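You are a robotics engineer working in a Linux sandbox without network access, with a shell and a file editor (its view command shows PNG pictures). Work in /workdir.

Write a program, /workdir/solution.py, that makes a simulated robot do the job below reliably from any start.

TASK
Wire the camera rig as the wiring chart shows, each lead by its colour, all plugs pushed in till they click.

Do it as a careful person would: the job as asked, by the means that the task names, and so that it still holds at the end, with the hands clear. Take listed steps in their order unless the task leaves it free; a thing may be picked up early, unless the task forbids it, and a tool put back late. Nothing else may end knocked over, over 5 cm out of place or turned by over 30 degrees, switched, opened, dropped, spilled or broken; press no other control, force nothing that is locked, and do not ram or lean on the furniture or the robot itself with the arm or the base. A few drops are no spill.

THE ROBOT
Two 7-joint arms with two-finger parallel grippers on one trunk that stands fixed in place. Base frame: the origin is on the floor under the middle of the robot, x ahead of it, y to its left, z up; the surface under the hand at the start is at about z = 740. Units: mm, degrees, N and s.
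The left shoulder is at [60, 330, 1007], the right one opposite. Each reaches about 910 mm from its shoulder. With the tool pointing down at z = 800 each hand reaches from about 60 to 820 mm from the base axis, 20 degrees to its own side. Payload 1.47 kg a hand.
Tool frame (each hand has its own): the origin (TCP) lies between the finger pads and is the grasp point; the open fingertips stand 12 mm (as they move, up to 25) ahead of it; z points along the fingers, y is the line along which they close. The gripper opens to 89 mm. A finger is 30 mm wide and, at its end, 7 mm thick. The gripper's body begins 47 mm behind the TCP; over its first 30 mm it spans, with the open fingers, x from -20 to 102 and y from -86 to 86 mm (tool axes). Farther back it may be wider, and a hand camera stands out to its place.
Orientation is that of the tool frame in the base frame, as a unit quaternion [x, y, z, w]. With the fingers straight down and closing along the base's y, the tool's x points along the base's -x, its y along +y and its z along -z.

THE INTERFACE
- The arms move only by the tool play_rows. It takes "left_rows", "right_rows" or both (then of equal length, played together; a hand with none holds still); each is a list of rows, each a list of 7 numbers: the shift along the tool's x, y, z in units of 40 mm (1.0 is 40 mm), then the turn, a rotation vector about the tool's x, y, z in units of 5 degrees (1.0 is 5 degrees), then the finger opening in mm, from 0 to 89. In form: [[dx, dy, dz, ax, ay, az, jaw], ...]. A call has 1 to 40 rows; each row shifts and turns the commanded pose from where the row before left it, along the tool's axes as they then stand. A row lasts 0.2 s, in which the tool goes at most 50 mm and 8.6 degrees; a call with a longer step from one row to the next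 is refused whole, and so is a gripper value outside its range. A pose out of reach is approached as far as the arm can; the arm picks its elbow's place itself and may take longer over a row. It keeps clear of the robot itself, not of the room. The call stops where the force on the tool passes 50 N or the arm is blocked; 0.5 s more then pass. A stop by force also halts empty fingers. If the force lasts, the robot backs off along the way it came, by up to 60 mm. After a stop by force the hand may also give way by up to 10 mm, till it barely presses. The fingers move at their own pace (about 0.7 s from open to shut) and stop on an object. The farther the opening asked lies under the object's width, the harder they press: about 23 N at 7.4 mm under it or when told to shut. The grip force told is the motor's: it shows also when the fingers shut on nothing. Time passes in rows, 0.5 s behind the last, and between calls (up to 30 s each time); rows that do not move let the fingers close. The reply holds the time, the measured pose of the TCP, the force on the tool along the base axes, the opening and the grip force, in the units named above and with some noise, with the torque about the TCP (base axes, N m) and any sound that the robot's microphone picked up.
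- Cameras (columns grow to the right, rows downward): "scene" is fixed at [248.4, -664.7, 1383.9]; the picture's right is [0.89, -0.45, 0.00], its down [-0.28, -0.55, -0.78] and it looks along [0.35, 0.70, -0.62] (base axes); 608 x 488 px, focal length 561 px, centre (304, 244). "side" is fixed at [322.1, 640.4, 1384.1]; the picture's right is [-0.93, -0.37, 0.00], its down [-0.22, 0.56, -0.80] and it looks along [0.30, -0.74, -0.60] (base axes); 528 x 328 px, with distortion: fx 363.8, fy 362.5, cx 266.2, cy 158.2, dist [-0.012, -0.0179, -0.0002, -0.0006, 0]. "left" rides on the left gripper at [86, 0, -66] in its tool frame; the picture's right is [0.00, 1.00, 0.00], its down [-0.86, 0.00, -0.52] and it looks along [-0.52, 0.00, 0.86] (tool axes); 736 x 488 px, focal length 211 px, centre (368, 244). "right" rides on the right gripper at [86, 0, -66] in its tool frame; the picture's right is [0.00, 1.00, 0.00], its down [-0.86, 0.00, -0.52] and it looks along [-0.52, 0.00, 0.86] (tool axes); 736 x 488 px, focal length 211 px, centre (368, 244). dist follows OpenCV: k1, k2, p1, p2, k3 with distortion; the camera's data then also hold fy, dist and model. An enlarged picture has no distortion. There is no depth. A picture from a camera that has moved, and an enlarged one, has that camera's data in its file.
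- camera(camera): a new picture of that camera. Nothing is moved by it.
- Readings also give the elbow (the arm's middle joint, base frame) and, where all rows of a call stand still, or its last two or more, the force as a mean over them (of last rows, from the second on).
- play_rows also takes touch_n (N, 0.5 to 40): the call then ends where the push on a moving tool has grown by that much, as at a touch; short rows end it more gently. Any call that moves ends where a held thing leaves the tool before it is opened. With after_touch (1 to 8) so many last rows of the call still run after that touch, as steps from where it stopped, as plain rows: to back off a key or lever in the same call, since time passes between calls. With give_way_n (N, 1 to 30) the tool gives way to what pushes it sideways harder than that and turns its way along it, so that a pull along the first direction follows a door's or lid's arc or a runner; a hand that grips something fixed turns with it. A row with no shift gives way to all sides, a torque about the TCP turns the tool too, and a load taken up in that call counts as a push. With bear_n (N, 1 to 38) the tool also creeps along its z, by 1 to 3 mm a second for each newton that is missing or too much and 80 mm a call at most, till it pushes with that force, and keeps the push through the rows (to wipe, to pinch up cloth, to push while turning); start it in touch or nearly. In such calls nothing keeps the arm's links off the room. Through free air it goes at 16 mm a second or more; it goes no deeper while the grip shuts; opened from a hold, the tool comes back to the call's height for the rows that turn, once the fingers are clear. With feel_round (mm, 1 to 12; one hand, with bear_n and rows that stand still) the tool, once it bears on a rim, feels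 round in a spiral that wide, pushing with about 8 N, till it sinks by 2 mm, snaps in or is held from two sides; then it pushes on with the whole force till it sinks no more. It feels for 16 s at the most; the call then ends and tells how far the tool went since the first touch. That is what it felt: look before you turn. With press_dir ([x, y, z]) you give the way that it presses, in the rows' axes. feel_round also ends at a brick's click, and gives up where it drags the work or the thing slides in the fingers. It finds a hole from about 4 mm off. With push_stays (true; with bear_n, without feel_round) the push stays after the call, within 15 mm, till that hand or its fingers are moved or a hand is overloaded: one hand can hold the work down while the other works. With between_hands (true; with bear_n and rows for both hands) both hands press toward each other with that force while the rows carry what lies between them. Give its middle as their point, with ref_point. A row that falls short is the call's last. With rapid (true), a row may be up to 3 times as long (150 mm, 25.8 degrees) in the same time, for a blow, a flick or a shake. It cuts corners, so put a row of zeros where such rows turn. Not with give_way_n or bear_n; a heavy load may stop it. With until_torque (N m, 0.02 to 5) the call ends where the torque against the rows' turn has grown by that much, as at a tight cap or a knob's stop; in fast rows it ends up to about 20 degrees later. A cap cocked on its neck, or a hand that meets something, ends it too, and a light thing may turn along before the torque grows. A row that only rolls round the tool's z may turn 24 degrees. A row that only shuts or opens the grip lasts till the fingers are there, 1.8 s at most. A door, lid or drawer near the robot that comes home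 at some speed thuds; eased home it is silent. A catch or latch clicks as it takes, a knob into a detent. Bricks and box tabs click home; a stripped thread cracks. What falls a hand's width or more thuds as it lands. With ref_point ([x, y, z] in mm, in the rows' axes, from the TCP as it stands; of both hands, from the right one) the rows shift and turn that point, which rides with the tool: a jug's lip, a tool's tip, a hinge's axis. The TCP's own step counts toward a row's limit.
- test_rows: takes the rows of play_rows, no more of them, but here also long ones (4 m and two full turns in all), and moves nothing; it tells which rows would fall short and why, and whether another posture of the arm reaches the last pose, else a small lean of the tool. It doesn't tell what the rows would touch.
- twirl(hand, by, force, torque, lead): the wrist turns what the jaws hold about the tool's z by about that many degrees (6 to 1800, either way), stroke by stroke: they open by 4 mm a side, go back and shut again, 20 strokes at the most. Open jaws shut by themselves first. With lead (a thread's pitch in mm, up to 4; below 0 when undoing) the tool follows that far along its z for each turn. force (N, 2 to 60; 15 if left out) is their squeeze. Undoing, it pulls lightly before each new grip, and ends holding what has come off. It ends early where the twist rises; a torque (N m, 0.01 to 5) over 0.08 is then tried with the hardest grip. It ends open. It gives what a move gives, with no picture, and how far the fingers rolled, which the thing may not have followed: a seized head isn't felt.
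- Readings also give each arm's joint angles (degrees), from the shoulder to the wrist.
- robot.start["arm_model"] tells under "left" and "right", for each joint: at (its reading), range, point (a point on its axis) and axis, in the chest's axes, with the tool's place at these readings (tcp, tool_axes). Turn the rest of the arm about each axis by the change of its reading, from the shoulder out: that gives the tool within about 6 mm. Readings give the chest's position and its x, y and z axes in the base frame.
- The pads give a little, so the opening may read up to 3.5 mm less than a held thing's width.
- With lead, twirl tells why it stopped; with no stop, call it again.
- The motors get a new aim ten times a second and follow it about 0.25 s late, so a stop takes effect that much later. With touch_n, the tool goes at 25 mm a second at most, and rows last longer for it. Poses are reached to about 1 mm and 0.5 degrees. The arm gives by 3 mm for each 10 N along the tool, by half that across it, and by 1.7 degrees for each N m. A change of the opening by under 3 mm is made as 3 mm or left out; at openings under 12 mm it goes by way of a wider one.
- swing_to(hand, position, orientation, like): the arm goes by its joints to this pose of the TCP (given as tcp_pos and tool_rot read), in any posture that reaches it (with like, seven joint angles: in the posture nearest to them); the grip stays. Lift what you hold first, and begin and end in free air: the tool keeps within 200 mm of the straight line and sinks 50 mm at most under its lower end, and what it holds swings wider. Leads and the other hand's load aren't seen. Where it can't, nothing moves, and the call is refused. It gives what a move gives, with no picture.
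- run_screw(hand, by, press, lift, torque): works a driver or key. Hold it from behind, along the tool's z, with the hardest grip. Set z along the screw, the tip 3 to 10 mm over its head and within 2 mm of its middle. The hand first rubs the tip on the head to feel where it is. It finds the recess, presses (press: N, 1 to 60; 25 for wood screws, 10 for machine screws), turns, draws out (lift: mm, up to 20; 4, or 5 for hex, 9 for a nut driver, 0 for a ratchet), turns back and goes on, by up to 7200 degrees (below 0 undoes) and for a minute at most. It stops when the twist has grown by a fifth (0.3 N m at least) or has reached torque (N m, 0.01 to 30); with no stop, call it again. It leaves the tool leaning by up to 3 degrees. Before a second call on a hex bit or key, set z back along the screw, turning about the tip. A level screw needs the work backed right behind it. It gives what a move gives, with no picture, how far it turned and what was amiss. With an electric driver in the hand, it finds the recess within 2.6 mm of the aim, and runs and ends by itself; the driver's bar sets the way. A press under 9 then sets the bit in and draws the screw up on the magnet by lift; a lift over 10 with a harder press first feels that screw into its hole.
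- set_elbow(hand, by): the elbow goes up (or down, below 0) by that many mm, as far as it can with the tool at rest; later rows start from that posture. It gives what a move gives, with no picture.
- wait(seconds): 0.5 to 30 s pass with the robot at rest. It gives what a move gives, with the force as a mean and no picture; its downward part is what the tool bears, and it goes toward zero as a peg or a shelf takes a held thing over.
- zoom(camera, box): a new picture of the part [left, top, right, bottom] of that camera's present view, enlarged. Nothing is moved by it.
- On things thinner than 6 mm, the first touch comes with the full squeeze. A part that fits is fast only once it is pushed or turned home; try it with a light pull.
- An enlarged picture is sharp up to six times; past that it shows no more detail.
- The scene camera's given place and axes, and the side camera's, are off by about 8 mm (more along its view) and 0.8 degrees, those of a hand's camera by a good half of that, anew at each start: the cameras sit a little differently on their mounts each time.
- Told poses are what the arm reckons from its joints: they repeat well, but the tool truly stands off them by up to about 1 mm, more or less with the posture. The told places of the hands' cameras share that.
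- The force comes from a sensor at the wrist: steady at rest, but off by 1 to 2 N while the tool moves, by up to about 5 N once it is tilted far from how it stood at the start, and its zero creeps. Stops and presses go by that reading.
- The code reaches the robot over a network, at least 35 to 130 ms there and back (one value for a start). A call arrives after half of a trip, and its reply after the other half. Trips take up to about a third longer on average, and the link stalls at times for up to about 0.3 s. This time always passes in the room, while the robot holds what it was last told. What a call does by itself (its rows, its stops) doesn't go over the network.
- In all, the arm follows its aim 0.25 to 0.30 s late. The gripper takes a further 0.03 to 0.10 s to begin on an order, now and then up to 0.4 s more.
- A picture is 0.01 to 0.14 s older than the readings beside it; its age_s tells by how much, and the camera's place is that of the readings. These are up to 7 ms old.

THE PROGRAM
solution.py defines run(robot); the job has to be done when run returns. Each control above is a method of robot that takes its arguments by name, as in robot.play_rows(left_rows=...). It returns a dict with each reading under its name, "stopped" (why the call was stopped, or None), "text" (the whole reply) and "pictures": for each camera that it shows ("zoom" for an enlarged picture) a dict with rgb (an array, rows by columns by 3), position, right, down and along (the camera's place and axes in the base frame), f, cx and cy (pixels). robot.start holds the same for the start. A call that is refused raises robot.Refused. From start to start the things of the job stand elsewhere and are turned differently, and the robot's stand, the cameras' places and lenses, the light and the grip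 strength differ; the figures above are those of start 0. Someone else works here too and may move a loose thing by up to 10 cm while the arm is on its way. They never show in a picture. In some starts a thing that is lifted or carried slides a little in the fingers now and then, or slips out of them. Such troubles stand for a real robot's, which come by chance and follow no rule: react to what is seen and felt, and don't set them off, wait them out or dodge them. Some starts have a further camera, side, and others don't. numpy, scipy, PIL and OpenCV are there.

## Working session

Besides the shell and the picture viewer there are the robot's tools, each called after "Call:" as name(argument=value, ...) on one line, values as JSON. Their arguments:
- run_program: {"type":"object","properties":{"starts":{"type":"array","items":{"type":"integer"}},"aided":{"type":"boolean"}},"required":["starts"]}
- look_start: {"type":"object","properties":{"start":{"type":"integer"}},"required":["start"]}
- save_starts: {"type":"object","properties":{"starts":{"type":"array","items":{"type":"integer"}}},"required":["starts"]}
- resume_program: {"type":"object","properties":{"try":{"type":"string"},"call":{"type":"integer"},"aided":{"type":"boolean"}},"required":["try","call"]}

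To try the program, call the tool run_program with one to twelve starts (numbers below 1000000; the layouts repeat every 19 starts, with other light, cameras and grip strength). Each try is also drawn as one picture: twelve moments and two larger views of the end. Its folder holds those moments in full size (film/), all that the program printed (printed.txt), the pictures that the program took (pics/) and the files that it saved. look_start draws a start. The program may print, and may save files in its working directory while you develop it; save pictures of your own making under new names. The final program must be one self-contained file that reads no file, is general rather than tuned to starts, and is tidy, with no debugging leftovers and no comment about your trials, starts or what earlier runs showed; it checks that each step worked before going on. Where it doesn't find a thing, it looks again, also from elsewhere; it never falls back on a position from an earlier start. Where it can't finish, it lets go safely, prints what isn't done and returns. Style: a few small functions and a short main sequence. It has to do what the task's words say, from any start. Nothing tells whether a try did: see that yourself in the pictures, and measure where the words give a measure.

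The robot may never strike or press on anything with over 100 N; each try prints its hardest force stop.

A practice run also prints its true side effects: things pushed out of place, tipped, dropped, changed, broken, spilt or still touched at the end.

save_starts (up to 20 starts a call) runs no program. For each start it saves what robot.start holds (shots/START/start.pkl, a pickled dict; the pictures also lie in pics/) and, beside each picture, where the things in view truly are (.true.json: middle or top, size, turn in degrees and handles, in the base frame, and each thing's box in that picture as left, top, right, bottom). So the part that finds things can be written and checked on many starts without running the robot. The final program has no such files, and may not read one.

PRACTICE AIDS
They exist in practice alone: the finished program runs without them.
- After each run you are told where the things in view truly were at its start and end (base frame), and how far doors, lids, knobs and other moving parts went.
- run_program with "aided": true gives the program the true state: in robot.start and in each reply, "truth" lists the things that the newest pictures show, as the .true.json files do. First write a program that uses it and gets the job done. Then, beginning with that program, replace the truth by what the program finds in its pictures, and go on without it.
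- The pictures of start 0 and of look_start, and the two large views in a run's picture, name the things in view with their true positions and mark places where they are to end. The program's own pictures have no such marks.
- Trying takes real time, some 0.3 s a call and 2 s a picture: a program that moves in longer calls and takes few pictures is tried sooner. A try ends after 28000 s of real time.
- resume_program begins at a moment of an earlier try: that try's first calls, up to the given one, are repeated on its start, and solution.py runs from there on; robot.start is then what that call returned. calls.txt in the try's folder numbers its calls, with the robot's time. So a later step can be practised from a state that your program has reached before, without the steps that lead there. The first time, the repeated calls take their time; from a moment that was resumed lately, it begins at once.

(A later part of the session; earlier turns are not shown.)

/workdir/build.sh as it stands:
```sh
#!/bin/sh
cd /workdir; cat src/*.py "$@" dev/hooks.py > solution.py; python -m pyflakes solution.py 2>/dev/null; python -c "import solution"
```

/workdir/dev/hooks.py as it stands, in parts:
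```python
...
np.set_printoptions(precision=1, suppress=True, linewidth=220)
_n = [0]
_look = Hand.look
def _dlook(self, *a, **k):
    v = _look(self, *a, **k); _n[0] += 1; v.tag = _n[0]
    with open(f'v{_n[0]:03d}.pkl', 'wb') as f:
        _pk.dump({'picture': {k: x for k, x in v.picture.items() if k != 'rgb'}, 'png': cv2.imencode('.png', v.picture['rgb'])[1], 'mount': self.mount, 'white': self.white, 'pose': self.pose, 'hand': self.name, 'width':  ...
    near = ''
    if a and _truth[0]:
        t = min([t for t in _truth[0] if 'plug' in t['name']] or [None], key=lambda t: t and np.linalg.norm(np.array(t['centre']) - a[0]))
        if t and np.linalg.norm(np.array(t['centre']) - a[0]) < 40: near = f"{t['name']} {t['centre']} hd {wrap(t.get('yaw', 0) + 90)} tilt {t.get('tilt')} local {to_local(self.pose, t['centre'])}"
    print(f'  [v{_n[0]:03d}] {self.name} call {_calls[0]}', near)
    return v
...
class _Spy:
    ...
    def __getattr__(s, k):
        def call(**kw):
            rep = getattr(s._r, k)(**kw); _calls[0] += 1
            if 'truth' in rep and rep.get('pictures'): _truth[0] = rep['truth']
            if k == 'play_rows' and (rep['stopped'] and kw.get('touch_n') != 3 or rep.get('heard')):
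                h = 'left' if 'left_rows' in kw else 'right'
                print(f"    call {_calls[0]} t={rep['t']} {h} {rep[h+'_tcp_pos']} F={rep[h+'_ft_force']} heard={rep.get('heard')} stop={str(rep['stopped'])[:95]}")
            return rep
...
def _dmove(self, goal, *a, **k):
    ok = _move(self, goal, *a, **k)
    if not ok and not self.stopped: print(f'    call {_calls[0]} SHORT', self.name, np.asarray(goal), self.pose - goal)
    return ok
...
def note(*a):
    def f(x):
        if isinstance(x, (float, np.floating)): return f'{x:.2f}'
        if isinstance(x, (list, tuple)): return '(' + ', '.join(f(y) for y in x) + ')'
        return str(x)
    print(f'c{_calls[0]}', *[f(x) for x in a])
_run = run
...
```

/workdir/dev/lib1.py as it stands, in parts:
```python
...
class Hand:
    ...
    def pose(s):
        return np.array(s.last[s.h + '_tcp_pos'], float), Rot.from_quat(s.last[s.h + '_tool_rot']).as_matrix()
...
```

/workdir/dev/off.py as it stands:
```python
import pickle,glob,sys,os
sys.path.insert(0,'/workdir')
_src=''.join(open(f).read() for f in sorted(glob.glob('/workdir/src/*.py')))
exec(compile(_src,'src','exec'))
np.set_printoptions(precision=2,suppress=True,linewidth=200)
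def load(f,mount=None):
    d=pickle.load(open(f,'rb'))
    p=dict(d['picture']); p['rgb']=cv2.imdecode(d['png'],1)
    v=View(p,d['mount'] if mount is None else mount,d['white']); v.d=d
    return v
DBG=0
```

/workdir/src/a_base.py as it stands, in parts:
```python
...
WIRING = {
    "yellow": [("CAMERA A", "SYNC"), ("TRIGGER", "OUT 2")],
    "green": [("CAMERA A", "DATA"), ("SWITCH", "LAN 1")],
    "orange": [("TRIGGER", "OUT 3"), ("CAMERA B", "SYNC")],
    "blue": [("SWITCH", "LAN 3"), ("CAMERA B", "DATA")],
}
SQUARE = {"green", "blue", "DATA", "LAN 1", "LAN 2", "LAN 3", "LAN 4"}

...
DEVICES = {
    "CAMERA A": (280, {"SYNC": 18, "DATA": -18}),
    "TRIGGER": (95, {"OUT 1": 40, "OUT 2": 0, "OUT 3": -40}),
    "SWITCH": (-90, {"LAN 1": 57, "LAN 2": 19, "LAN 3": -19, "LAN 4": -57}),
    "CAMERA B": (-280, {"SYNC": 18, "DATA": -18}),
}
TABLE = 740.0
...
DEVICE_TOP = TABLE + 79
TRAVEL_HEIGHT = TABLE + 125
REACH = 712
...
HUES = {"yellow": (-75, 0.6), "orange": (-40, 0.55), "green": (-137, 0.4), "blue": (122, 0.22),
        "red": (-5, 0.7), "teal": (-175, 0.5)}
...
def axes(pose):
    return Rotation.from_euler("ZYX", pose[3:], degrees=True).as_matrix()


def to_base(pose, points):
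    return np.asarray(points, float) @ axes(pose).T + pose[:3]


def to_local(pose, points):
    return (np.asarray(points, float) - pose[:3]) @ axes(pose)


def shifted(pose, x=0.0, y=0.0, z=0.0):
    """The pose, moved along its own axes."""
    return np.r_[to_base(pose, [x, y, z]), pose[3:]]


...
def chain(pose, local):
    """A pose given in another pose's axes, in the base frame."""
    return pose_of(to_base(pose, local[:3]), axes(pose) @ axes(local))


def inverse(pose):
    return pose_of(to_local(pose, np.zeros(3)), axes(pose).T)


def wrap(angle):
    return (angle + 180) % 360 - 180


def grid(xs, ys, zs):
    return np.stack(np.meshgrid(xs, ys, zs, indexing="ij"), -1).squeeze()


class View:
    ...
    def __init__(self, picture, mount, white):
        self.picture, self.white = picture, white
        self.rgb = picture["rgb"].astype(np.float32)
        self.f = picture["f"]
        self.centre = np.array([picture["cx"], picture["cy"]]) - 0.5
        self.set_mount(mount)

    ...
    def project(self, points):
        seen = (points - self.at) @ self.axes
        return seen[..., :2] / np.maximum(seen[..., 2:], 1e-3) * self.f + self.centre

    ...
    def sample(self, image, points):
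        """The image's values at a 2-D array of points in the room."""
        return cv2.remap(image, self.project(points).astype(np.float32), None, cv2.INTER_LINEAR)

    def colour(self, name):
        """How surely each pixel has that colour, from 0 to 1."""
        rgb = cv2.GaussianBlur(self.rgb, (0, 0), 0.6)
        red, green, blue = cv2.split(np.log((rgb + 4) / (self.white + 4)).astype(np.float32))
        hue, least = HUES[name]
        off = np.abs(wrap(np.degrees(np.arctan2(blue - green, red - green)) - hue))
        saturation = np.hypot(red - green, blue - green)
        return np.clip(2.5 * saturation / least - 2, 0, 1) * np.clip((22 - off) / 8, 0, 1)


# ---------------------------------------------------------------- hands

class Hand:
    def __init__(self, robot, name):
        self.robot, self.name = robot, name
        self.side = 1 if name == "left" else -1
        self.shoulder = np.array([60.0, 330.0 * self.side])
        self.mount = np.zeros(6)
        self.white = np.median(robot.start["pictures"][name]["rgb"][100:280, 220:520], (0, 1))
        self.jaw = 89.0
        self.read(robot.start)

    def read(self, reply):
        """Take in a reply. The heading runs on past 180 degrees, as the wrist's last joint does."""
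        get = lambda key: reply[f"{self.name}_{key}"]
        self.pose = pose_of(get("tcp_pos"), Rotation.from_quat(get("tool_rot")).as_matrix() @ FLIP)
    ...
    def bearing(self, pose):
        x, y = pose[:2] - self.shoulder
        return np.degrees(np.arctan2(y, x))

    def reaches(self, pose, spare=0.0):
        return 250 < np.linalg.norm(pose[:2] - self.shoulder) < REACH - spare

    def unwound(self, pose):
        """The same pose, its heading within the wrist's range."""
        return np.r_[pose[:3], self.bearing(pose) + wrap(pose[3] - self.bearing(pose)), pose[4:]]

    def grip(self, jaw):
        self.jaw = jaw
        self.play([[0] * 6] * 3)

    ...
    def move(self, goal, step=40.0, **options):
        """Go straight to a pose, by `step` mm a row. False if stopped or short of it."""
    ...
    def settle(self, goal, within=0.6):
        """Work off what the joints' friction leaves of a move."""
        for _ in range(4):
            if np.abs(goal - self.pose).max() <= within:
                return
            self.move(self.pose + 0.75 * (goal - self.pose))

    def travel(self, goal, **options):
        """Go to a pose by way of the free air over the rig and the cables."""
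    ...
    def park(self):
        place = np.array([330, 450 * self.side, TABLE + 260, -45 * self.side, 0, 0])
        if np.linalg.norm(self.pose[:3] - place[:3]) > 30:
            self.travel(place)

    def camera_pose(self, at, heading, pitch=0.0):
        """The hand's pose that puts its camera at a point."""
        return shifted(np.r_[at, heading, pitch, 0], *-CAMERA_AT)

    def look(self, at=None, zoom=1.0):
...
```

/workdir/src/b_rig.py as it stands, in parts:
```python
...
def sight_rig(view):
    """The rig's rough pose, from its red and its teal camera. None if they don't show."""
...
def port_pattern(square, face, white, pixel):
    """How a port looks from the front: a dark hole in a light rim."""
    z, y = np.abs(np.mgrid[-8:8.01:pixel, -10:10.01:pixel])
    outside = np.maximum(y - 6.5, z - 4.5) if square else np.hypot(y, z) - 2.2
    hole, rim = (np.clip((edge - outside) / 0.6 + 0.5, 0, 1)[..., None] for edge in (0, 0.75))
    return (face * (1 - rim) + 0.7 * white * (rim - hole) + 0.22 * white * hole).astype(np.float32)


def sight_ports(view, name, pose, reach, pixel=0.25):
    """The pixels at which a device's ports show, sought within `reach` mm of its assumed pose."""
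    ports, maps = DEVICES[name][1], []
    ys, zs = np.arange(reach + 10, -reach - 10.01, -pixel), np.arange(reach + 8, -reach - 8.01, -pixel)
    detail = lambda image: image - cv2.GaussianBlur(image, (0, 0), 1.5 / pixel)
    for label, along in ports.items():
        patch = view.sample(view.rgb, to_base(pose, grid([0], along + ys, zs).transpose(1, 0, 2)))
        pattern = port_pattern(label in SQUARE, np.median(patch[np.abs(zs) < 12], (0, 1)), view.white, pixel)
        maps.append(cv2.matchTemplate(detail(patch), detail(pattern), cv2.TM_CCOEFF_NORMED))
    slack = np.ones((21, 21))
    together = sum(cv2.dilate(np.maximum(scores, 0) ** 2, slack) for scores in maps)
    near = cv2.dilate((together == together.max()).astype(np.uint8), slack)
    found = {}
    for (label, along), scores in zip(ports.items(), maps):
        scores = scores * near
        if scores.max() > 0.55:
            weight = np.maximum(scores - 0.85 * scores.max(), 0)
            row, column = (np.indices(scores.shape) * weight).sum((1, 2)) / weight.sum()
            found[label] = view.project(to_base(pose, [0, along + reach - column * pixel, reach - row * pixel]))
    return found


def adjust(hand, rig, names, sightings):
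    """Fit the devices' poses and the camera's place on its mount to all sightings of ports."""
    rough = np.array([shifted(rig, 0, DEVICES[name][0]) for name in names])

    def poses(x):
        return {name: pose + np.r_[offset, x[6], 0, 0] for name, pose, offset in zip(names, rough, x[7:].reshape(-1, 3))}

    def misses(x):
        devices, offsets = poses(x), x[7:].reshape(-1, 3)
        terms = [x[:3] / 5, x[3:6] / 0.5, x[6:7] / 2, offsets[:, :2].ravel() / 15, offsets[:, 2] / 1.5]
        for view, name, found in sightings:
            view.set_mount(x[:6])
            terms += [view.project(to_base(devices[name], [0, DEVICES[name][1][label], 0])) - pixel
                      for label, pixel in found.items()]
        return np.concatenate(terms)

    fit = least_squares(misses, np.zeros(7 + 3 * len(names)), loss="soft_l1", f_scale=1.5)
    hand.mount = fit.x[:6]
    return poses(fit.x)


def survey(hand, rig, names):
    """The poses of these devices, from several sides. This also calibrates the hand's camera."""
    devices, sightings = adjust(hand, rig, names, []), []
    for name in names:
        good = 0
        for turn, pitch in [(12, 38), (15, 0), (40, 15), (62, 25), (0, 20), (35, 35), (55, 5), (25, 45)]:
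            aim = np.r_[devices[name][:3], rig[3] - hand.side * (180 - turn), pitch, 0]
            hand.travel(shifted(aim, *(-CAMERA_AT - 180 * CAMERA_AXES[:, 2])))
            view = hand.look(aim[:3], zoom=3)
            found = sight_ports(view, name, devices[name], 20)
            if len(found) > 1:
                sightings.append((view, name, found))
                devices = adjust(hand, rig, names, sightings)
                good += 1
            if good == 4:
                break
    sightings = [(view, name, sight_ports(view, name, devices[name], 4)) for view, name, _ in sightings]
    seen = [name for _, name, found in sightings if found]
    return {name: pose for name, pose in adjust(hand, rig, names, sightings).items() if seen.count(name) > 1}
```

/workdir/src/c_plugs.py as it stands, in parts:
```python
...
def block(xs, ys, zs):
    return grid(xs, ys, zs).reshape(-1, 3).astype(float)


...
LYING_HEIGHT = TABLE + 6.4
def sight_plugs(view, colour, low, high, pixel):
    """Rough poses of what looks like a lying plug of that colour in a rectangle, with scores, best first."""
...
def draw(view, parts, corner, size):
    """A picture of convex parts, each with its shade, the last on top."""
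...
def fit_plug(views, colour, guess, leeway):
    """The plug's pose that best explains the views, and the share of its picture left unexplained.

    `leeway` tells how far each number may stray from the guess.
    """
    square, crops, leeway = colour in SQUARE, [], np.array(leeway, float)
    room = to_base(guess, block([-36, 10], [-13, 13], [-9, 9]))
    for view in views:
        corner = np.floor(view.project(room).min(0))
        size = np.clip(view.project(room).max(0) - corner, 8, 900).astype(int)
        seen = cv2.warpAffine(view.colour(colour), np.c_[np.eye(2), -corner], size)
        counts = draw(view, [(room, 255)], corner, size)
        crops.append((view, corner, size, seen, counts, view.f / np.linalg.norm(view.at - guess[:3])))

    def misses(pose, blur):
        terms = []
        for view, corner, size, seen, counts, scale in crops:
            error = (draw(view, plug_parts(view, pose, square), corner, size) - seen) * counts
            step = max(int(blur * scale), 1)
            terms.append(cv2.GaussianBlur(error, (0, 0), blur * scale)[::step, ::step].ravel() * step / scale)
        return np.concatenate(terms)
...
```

View /workdir/v/m.png

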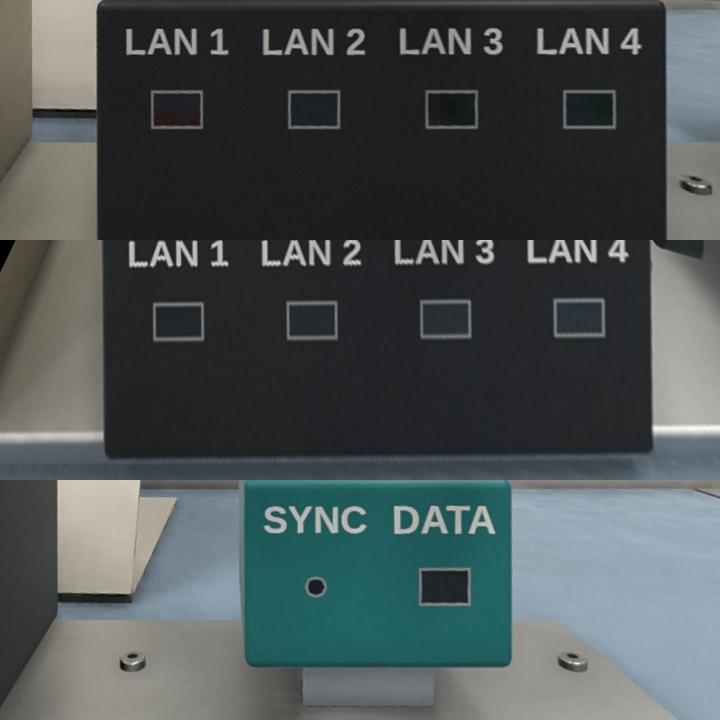

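```bash
cd /workdir; python - <<'E'
s=open('src/b_rig.py').read()
old=s[s.index('def sight_ports'):s.index('def adjust')]
new='''def match_ports(view, ports, pose, reach, pixel=0.25):
    """Each port's score and pixel, sought within `reach` mm on a device's face at that pose."""
    ys, zs = np.arange(reach + 10, -reach - 10.01, -pixel), np.arange(reach + 8, -reach - 8.01, -pixel)
    detail = lambda image: image - cv2.GaussianBlur(image, (0, 0), 1.5 / pixel)
    maps, slack, matches = [], np.ones((21, 21)), {}
    for label, along in ports.items():
        patch = view.sample(view.rgb, to_base(pose, grid([0], along + ys, zs).transpose(1, 0, 2)))
        pattern = port_pattern(label in SQUARE, np.median(patch[np.abs(zs) < 12], (0, 1)), view.white, pixel)
        maps.append(cv2.matchTemplate(detail(patch), detail(pattern), cv2.TM_CCOEFF_NORMED))
    together = sum(cv2.dilate(np.maximum(scores, 0) ** 2, slack) for scores in maps)
    near = cv2.dilate((together == together.max()).astype(np.uint8), slack)
    for (label, along), scores in zip(ports.items(), np.array(maps) * near):
        if scores.max() > 0.55:
            weight = np.maximum(scores - 0.85 * scores.max(), 0)
            row, column = (np.indices(scores.shape) * weight).sum((1, 2)) / weight.sum()
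            place = to_base(pose, [0, along + reach - column * pixel, reach - row * pixel])
            matches[label] = scores.max(), view.project(place)
    return matches


def sight_ports(view, name, pose, reach):
    """The pixels at which a device's ports show, if it stands within about `reach` mm of that pose."""
    sight = np.r_[pose[:3] - view.at, 0, 0, 0] / np.linalg.norm(pose[:3] - view.at)
    tries = [match_ports(view, DEVICES[name][1], pose + depth * sight, reach)
             for depth in np.linspace(-1.3, 1.3, 7) * reach]
    best = max(tries, key=lambda matches: sum(score for score, _ in matches.values()))
    return {label: pixel for label, (_, pixel) in best.items()}


'''
s=s.replace(old,new)
s=s.replace("[(12, 38), (15, 0), (40, 15), (62, 25), (0, 20), (35, 35), (55, 5), (25, 45)]","[(12, 38), (15, 0), (55, 20), (35, 12), (0, 20), (35, 35), (62, 25), (25, 45)]").replace("good == 4","good == 3")
open('src/b_rig.py','w').write(s)

s=open('src/a_base.py').read()
old=s[s.index('    def colour(self'):s.index('# ---------------------------------------------------------------- hands')]
new='''    def colour(self, name):
        """How surely each pixel has that colour, from 0 to 1. "any" is any but the table's."""
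        if name not in self.maps:
            rgb = cv2.GaussianBlur(self.rgb, (0, 0), 0.6 if name in HUES else 1.5)
            red, green, blue = cv2.split(np.log((rgb + 4) / (self.white + 4)).astype(np.float32))
            hue, least = HUES.get(name, (None, 0.12))
            sure = np.clip(2.5 * np.hypot(red - green, blue - green) / least - 2, 0, 1)
            if hue is not None:
                off = np.abs(wrap(np.degrees(np.arctan2(blue - green, red - green)) - hue))
                sure *= np.clip((22 - off) / 8, 0, 1)
            self.maps[name] = sure
        return self.maps[name]

    def area(self, name, pose, xs, ys):
        """The area (mm²) of that colour in a level patch about a pose."""
        patch = grid(np.arange(*xs) + 0.5, np.arange(*ys) + 0.5, [0])
        return self.sample(self.colour(name), to_base(np.r_[pose[:4], 0, 0], patch)).sum()

    def blank(self, points):
        """Paint over a convex solid, so that it isn't found."""
        cv2.fillConvexPoly(self.rgb, cv2.convexHull(self.project(points).astype(np.int32)), self.white.tolist())
        self.maps = {}


'''
s=s.replace(old,new).replace("self.picture, self.white = picture, white\n","self.picture, self.white, self.maps = picture, white, {}\n")
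open('src/a_base.py','w').write(s)
E
cat > /tmp/t.py <<'E'
exec(open('/workdir/dev/off.py').read())
import time
class H: pass
rig=sight_rig(load('runs/008_start5/v001.pkl')); h=H(); names=['SWITCH','CAMERA B']; S=[]; dev=adjust(h,rig,names,S)
for k,name in ((10,'SWITCH'),(11,'SWITCH'),(13,'SWITCH'),(18,'CAMERA B'),(19,'CAMERA B'),(21,'CAMERA B')):
    v=load(f'runs/008_start5/v0{k}.pkl',h.mount); t=time.time()
    S.append((v,name,sight_ports(v,name,dev[name],20))); dev=adjust(h,rig,names,S); print(len(S[-1][2]),h.mount,dev[name],round(time.time()-t,2))
ims=[]
for f in ['5/v031','0/v057','2/v053','4/v075','4/v078','3/v067','1/v073','3/v073']:
    v=load('runs/008_start'+f+'.pkl')
    ims.append(cv2.resize(np.vstack([v.rgb,np.dstack([v.colour('any')*255]*3)]),None,fx=.55,fy=.55,interpolation=cv2.INTER_AREA))
cv2.imwrite('v/m.png',np.vstack([np.hstack(ims[:4]),np.hstack(ims[4:])])[:,:,::-1].astype(np.uint8))
E
python /tmp/t.py
```

```text
4 [ 0.6   2.45 -2.78 -0.07  0.05  0.06] [ 707.31 -150.34  789.72   -0.55    0.      0.  ] 0.29
4 [  1.22   0.12 -11.71  -0.06   0.24   0.06] [ 698.56 -146.85  790.71   -0.29    0.      0.  ] 0.3
4 [  2.96  -0.34 -11.76  -0.04   0.42   0.09] [ 698.83 -144.46  790.29   -0.36    0.      0.  ] 0.3
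2 [  2.95  -0.35 -11.76  -0.04   0.42   0.08] [ 699.48 -334.6   790.11   -0.35    0.      0.  ] 0.19
2 [  2.96  -0.36 -11.72  -0.04   0.42   0.07] [ 699.19 -334.65  790.2    -0.33    0.      0.  ] 0.2
2 [  3.2   -0.25 -11.8   -0.07   0.42   0.08] [ 699.5  -334.42  790.18   -0.34    0.      0.  ] 0.2
```

View /workdir/v/m.png

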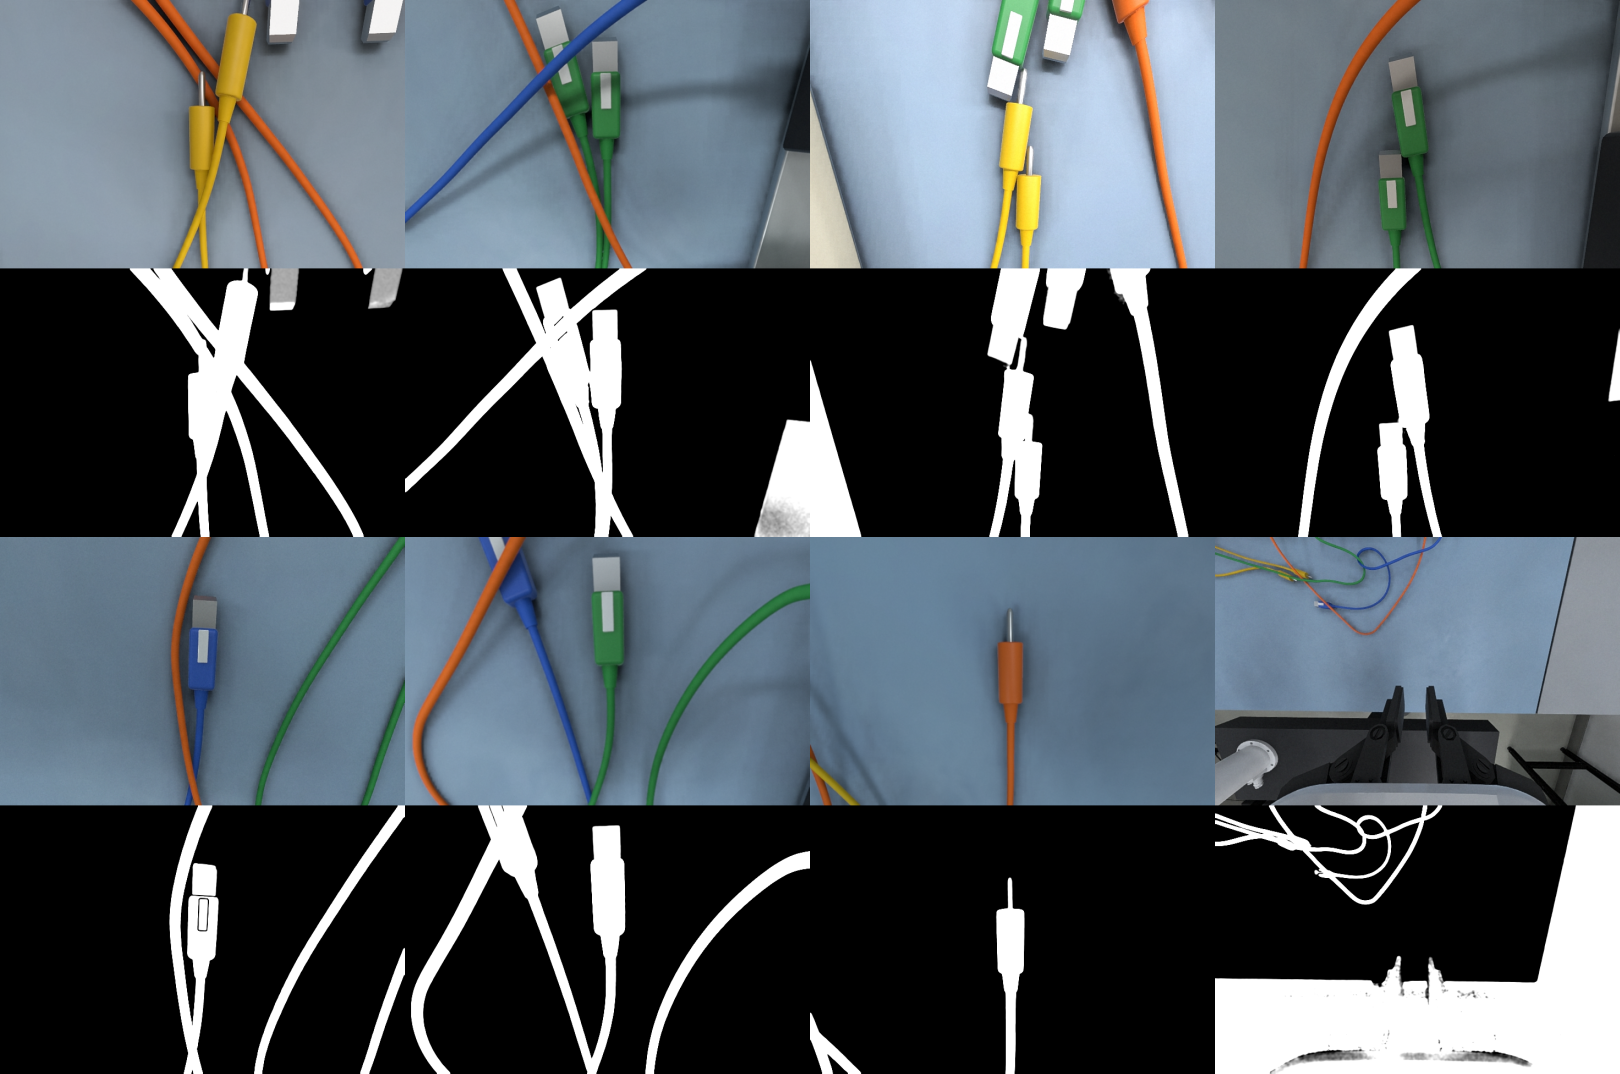

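```bash
cd /workdir; python - <<'E'
s=open('src/c_plugs.py').read()
s=s.replace("room = to_base(guess, block([-36, 10], [-13, 13], [-9, 9]))","room = to_base(guess, block([-36, 8], [-10.5, 10.5], [-8, 8]))")
s=s.replace('''        seen = cv2.warpAffine(view.colour(colour), np.c_[np.eye(2), -corner], size)
        counts = draw(view, [(room, 255)], corner, size)
''','''        crop = lambda name: cv2.warpAffine(view.colour(name), np.c_[np.eye(2), -corner], size)
        covered = cv2.dilate(sum(crop(other) for other in WIRING if other != colour), np.ones((5, 5)))
        seen, counts = crop(colour), draw(view, [(room, 255)], corner, size) * (covered < 0.5)
''')
s+='''

def latch_up(view, colour, plug):
    return colour not in SQUARE or view.area(colour, shifted(plug, z=7), (-12, -3), (-1, 1)) < 10


def cable_spots(view, colour, plug):
    """Poses along the cable, every 6 mm from the plug's boot backward."""
    spot, spots = shifted(np.r_[plug[:2], TABLE + 3, plug[3], 0, 0], -38), []
    turns = np.outer(np.arange(-16, 17, 2), [0, 0, 0, 1, 0, 0])
    while len(spots) < 20:
        cover = np.array([view.area(colour, spot + turn, (-18, 0), (-2, 2)) for turn in turns])
        if cover.max() < 22:
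            break
        spot = shifted(spot + np.average(turns, 0, np.maximum(cover - 0.9 * cover.max(), 0)), -6)
        spots.append(spot)
    return spots[2:-2]


def crowding(view, colour, spot, half_width):
    """The area (mm²) of other leads across a spot, and of anything at all where the fingers would go."""
    across = sum(view.area(other, spot, (-16, 16), (-half_width, half_width)) for other in WIRING if other != colour)
    beside = sum(view.area("any", spot, (-17, 17), ys) for ys in [(-20, -half_width), (half_width, 20)])
    return across, beside
'''
open('src/c_plugs.py','w').write(s)
E
cat > src/d_handle.py <<'E'


# ---------------------------------------------------------------- handling a plug

OPEN = 22
GRIP_BACK = 18
FINGERTIPS = block([-15, 15], [-18, 18], [-25])
CARRY_HEIGHT = TABLE + 96


def gripper_outline():
    """Points on the slightly opened gripper, in the hand's own axes."""
    heights = np.arange(-25, 62, 2.5)
    widths = np.interp(heights, [-25, -17, 20, 45, 62], [18, 26, 31, 63, 63])
    fingers = [block([-15, 0, 15], np.linspace(-w, w, 9), [z]) for z, w in zip(heights, widths)]
    return np.vstack(fingers + [block(np.linspace(-20, 102, 16), np.linspace(-52, 52, 9), [47, 55, 62])])


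GRIPPER = gripper_outline()


def collides(pose, rig, seated):
    """Whether the gripper at this pose would touch the rig or a plug in its port."""
    points = to_base(pose, GRIPPER)
    x, y, _ = to_local(rig, points).T
    hit = (x > -3) & (np.abs(y) < 325) & (points[:, 2] < DEVICE_TOP + 3) | (x > -5) & (points[:, 2] < TABLE + 14)
    for port in seated:
        x, y, z = to_local(port, points).T
        hit |= (x > -55) & (np.abs(y) < 10) & (np.abs(z) < 10)
    return hit.any()


def grasp_pose(spot, rig, seated):
    """The least tilted pose of the hand that takes a spot of a lead clear of the rig, or None."""
    tilts = itertools.product(range(0, -25, -4), range(-33, 34, 3))
    for pitch, roll in sorted(tilts, key=lambda tilt: abs(tilt[1]) + 0.6 * abs(tilt[0])):
        pose = shifted(np.r_[spot[:4], spot[4] + pitch, roll], z=19)
        sunk = TABLE - to_base(pose, FINGERTIPS)[:, 2].min()
        pose = shifted(pose, z=max(sunk, 0) / axes(pose)[2, 2])
        if not collides(pose, rig, seated):
            return pose
    return None


def take(hand, pose, spare):
    """Close the fingers at a pose. With `spare`, feel for the table and keep that much above it."""
    hand.move(shifted(pose, z=25))
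    hand.settle(shifted(pose, z=25), within=0.8)
    above = lambda: -to_local(hand.pose, pose[:3])[2]
    hand.move(shifted(pose, z=7), step=4, touch_n=6)
    if above() > 22:
        return False
    if spare is None:
        hand.move(pose, step=1.5, touch_n=5)
    else:
        for _ in range(2):
            hand.move(shifted(pose, z=-4), step=1, touch_n=4.5)
            note('touch', above(), hand.force)
            if above() < 1.5:
                break
        # A tilted hand's lower finger lifts as it closes, so the hand may sink by as much.
        rise = max(spare - above(), 0.6 - 4.5 * abs(np.sin(np.radians(pose[5]))))
        hand.move(shifted(hand.pose, z=rise))
    if above() > 7:
        return False
    hand.grip(0)
    note('grip', above(), hand.force, hand.width)
    return hand.width > 2


def let_go(hand, jaw=OPEN):
    hand.grip(jaw)
    hand.move(shifted(hand.pose, z=20), step=8)
    hand.jaw = OPEN
    hand.move(shifted(hand.pose, z=max(TRAVEL_HEIGHT - hand.pose[2], 0)))


def carry(hand, goal, height=CARRY_HEIGHT):
    """Lift what the hand holds and bring it over a pose. False if the lead snags or slips out."""
    width = hand.width
    for pose in (shifted(hand.pose, z=height - hand.pose[2]), np.r_[goal[:2], height, goal[3:]]):
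        if not any(hand.move(pose, touch_n=9) for _ in range(2)) or hand.width < width - 2.5:
            return False
    return True


def lay_down(hand, jaw=OPEN):
    """Lower what the hand holds till it touches the table, and let go."""
    drop = to_base(hand.pose, FINGERTIPS)[:, 2].min() - TABLE
    if hand.width > 2:
        hand.move(hand.pose - [0, 0, drop - 1.5, 0, 0, 0], step=3, touch_n=5)
    let_go(hand, jaw)


def push_home(hand, port, held):
    """Put the held plug's nose into the port and push till it clicks."""
    seat = hand.unwound(chain(port, inverse(held)))
    at = lambda x, y=0.0, z=0.0: np.r_[seat[:3] + axes(port) @ [x, y, z], seat[3:]]
    onward = lambda x: np.r_[hand.pose[:3] + axes(port)[:, 0] * x, hand.pose[3:]]
    depth = lambda: to_local(port, to_base(hand.pose, held[:3]))[0]
    if not any(hand.move(at(-22), step=5, touch_n=7) for _ in range(2)):
        return False
    for y, z in [(0, 0), (0, 2), (0, -2), (2, 0), (-2, 0), (0, 4), (0, -4)]:
        hand.move(at(-18, y, z))
        hand.settle(at(-18, y, z))
        hand.move(at(-3, y, z), step=1.5, touch_n=10)
        note('in?', y, z, hand.pose - at(0), hand.force)
        if depth() > -9.5 or hand.width < 8:
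            break
    clicked = hand.clicked
    for force in (20, 30):
        if not clicked and depth() > -9.5 and hand.width > 8:
            hand.move(onward(12 - depth()), step=1.2, touch_n=force)
            clicked = hand.clicked
            note('push', force, clicked, hand.pose - at(0), hand.force)
    hand.move(onward(0 if clicked else -24 - depth()), step=5, touch_n=12)
    return clicked
E
cat > src/e_job.py <<'E'


# ---------------------------------------------------------------- the job

class Job:
    def __init__(self, robot):
        self.hands = [Hand(robot, "left"), Hand(robot, "right")]
        self.rig = None
        self.ports = {}
        self.done = set()

    def nearest_hand(self, pose):
        return min(self.hands, key=lambda hand: np.linalg.norm(pose[:2] - hand.shoulder))

    def use(self, hand):
        """That hand, with the other one out of its way."""
        self.hands[hand is self.hands[0]].park()
        return hand

    def open_ports(self, colour):
        return [key for key in WIRING[colour] if key in self.ports and key not in self.done]

    def seated(self):
        return [self.ports[key] for key in self.done]

    def grasp(self, hand, spot):
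        pose = grasp_pose(spot, self.rig, self.seated())
        return hand.unwound(pose) if pose is not None and hand.reaches(pose) else None

    def find_ports(self):
        for x, hand in itertools.product((380, 300), self.hands):
            self.use(hand).travel(hand.camera_pose([x, 60 * hand.side, TABLE + 340], -180 * hand.side, 22))
            self.rig = sight_rig(hand.look())
            if self.rig is not None:
                break
        else:
            return
        along = lambda name, label: DEVICES[name][0] + DEVICES[name][1][label]
        for hand in self.hands:
            keys = [key for key in sum(WIRING.values(), []) if self.nearest_hand(shifted(self.rig, 0, along(*key))) is hand]
            devices = survey(self.use(hand), self.rig, [name for name in DEVICES if name in dict(keys)])
            note(hand.name, hand.mount, devices)
            self.ports.update({(name, label): shifted(devices[name], 0, DEVICES[name][1][label])
                               for name, label in keys if name in devices})
        if self.ports:
            self.rig = np.mean([shifted(pose, 0, -along(*key)) for key, pose in self.ports.items()], 0)

    def overview(self, hand, attempt):
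        """A picture of the table from above, with the seated plugs painted over."""
        x, y, zoom = [(520, 20, 1.5), (480, 170, 1.2), (540, -70, 1.0), (400, 80, 1.0)][attempt % 4]
        hand.jaw = OPEN
        self.use(hand).travel(hand.camera_pose([x, y * hand.side, TABLE + 330], 0, -28))
        view = hand.look([x, y * hand.side, TABLE], zoom)
        for port in self.seated():
            view.blank(to_base(port, block([-50, 3], [-10, 10], [-9, 9])))
        return view

    def choose(self, table, colour):
        """Which plug of a lead goes next, roughly, and into which port."""
        found = sight_plugs(table, colour, (250, -560), (self.rig[0] - 3, 560), 1.5)
        note('overview', colour, found)
        keys, plugs = self.open_ports(colour), [pose for score, pose in found if score > 0.75 * found[0][0]]
        if not plugs:
            return None, None
        if len(keys) == 1:
            return plugs[0], keys[0]
        if len(plugs) == 1:
            return plugs[0], min(keys, key=lambda key: abs(self.ports[key][1] - plugs[0][1]))
        far, near = sorted(plugs[:2], key=lambda plug: -plug[0])
        return far, keys[0 if to_local(near, far[:3])[1] > 0 else 1]

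    def inspect(self, hand, colour, rough):
        """A picture from straight above a plug, and its pose; None if it isn't there."""
        middle = shifted(rough, -13)[:3]
        above = hand.camera_pose(middle + [0, 0, 178], rough[3])
        if not hand.reaches(above, 10):
            above = hand.camera_pose(middle + [0, 0, 178], hand.bearing(rough))
        hand.jaw = OPEN
        self.use(hand).travel(hand.unwound(above))
        view = hand.look(shifted(rough, -45)[:3], zoom=1.8)
        for _, guess in sight_plugs(view, colour, middle[:2] - 20, middle[:2] + 20, 0.8)[:1]:
            plug, unexplained = fit_plug([view], colour, guess, [10, 10, 1, 20, 1, 0.01])
            note('inspect', plug, unexplained)
            if unexplained < 0.6:
                return view, plug
        return view, None

    def holds(self, hand, view, colour, plug):
        """Where the lead could be taken, best first: (spot, height to keep above the table, is it the plug's body)."""
        body = shifted(plug, -GRIP_BACK)
        across, beside = crowding(view, colour, body, 9.5)
        holds = [(body, 0 if beside < 15 else 5.3, True)] if across < 10 and beside < 260 else []
        spots = [(shifted(plug, x), 9.5) for x in (-10, -26, -2, -34, 5)]
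        spots += [(spot, 6.5) for spot in cable_spots(view, colour, plug)]
        holds += [(spot, 0, False) for spot, width in spots if sum(crowding(view, colour, spot, width)) < 20][::2]
        note('crowding', across, beside, len(spots), len(holds))
        return (hold for hold in holds if self.grasp(hand, hold[0]) is not None)

    def pick(self, hand, colour, view, plug, spare):
        """Take the plug by its body, after a second look. Gives its pose in the hand, or None."""
        square = colour in SQUARE
        hand.travel(shifted(self.grasp(hand, shifted(plug, -GRIP_BACK)), z=88))
        second = hand.look(shifted(plug, -13)[:3], zoom=3)
        plug, unexplained = fit_plug([view, second], colour, plug, [10, 10, 10, 20, 10, 0.01])
        middle = shifted(plug, -13)
        note('pick', plug, unexplained, hand.pose[4:])
        if middle[2] < LYING_HEIGHT + 4.5:
            plug = shifted(np.r_[middle[:2], min(middle[2], LYING_HEIGHT + 0.5), plug[3], 0, 0], 13)
        else:
            spare = None
        grasp = self.grasp(hand, shifted(plug, -GRIP_BACK))
        if unexplained > 0.5 or grasp is None:
            return None
        if take(hand, grasp, spare) and 11.5 < hand.width < (16 if square else 14.3):
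            held = chain(inverse(hand.pose), plug) * [1, 0, 1, 0, 1, 0]
            note('held', held)
            return held
        let_go(hand)
        return None

    def check_held(self, hand, colour, held):
        """The plug's pose in the hand as the camera shows it; None if it sits too badly to go in."""
        view = hand.look(to_base(hand.pose, held[:3]), zoom=4)
        plug = chain(hand.pose, held)
        for _ in range(2):
            plug, unexplained = fit_plug([view], colour, plug, [5, 5, 5, 5, 10, 0.01])
        seen = chain(inverse(hand.pose), plug) * [1, 0, 1, 0, 1, 0]
        note('in hand', seen, unexplained)
        if unexplained > 0.3 or not (15 < seen[0] < 27 and -26 < seen[2] < -5 and abs(seen[4]) < 22):
            return None
        if np.all(np.abs(seen - held) < [2, 1, 2, 1, 4.5, 1]):
            return np.r_[(seen + held)[:3] / 2, held[3:]]
        return seen

    def insert(self, hand, colour, held, port):
        if not carry(hand, hand.unwound(chain(shifted(port, -26), inverse(held)))):
            return False
        held = self.check_held(hand, colour, held)
        return held is not None and push_home(hand, port, held)

    def bare_place(self, table, colour, plug, hands):
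        """The way from the plug to the nearest bare place for it, clear of the rig and in these hands' reach."""
        xs, ys = np.arange(280, self.rig[0], 2.0), np.arange(-450, 450, 2.0)
        bare = table.sample(1 - table.colour("any"), grid(xs, ys, [TABLE + 3])) > 0.5
        room = 2 * cv2.distanceTransform(bare.astype(np.uint8), cv2.DIST_L2, 3)[::4, ::4].ravel()
        places = grid(xs[::4], ys[::4], [LYING_HEIGHT]).reshape(-1, 3)
        body = shifted(plug, -GRIP_BACK)
        ahead, aside, _ = to_local(body, places).T
        cost = np.hypot(ahead, aside) + np.maximum(-ahead, 0) + 6 * np.maximum(38 - room, 0)
        cost += 1e4 * (places[:, 0] > self.rig[0] - 95)
        tethers = [(hand.shoulder, REACH - 40) for hand in hands]
        tethers += [(self.ports[key][:2], 440) for key in WIRING[colour] if key in self.done]
        for anchor, length in tethers:
            cost += 1e4 * (np.linalg.norm(places[:, :2] - anchor, axis=1) > length)
        return places[cost.argmin(), :2] - body[:2]

    def step(self, colour, failures):
        """Plug in one end of a lead, or bring it to where it can be taken better. False if that failed."""
        table = self.overview(self.nearest_hand(self.ports[self.open_ports(colour)[0]]), failures)
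        rough, key = self.choose(table, colour)
        if rough is None:
            return False
        port = self.ports[key]
        owner = self.nearest_hand(port)
        hand = owner if owner.reaches(shifted(rough, -GRIP_BACK), 8) else self.nearest_hand(rough)
        note('==', colour, key, rough, hand.name)
        view, plug = self.inspect(hand, colour, rough)
        holds = [] if plug is None else list(itertools.islice(self.holds(hand, view, colour, plug), 3))
        if not holds:
            return False
        spot, spare, by_body = holds[failures // 2 % len(holds)]
        way = self.bare_place(table, colour, plug, [hand, owner])
        aside = np.r_[spot[:2] + way, 0, hand.unwound(spot)[3], 0, 0]
        if not by_body:
            grasp = self.grasp(hand, spot)
            note('by cable', spot, way)
            hand.travel(shifted(grasp, z=88))
            moved = take(hand, grasp, spare) and carry(hand, aside, TABLE + 60)
            lay_down(hand)
            return moved
        held = self.pick(hand, colour, view, plug, spare)
        if held is None:
            return False
        if held[2] < (-25.5 if colour in SQUARE else -23.7):
            if abs(hand.pose[5]) > 8:
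                aside[:2] = spot[:2] - [30, 0]
            note('slide', aside)
            hand.move(aside + [0, 0, LYING_HEIGHT + 1.5 - held[2], 0, 0, 0], step=4, touch_n=9)
            lay_down(hand, 34)
            return True
        in_reach = hand.reaches(shifted(port, -10))
        if in_reach and self.insert(hand, colour, held, port):
            self.done.add(key)
            note('DONE', key)
            let_go(hand)
            return True
        note('aside', aside)
        carry(hand, aside)
        lay_down(hand)
        return not in_reach


def run(robot):
    job = Job(robot)
    job.find_ports()
    failures = dict.fromkeys(WIRING, 0)
    for limit in (3, 6):
        for colour in WIRING:
            for _ in range(7):
                if job.open_ports(colour) and failures[colour] < limit:
                    failures[colour] = 0 if job.step(colour, failures[colour]) else failures[colour] + 1
    for hand in job.hands:
        hand.park()
    for colour, keys in WIRING.items():
        for key in keys:
            if key not in job.done:
                print(f"Not done: the {colour} lead is not in {' '.join(key)}.")
E
python - <<'E'
s=open('/workdir/src/a_base.py').read()
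s=s.replace('''    "orange": [("TRIGGER", "OUT 3"), ("CAMERA B", "SYNC")],
    "blue": [("SWITCH", "LAN 3"), ("CAMERA B", "DATA")],
''','''    "blue": [("SWITCH", "LAN 3"), ("CAMERA B", "DATA")],
    "orange": [("TRIGGER", "OUT 3"), ("CAMERA B", "SYNC")],
''')
open('/workdir/src/a_base.py','w').write(s)
s=open('/workdir/dev/hooks.py').read()
s=s.replace("_n = [0]\n","_n = [0]\ndef _log(*a):\n    with open('log.txt', 'a') as f: print(*a, file=f)\n")
s=s.replace("    print(f'  [v","    _log(f'  [v").replace('print(f"    call','_log(f"    call').replace("print(f'    call","_log(f'    call").replace("print(f'c{","_log(f'c{").replace("kw.get('touch_n') != 3","kw.get('touch_n') != 4.5").replace("[:95]","[:40]")
open('/workdir/dev/hooks.py','w').write(s)
E
./build.sh
```

```text
(no output)
```

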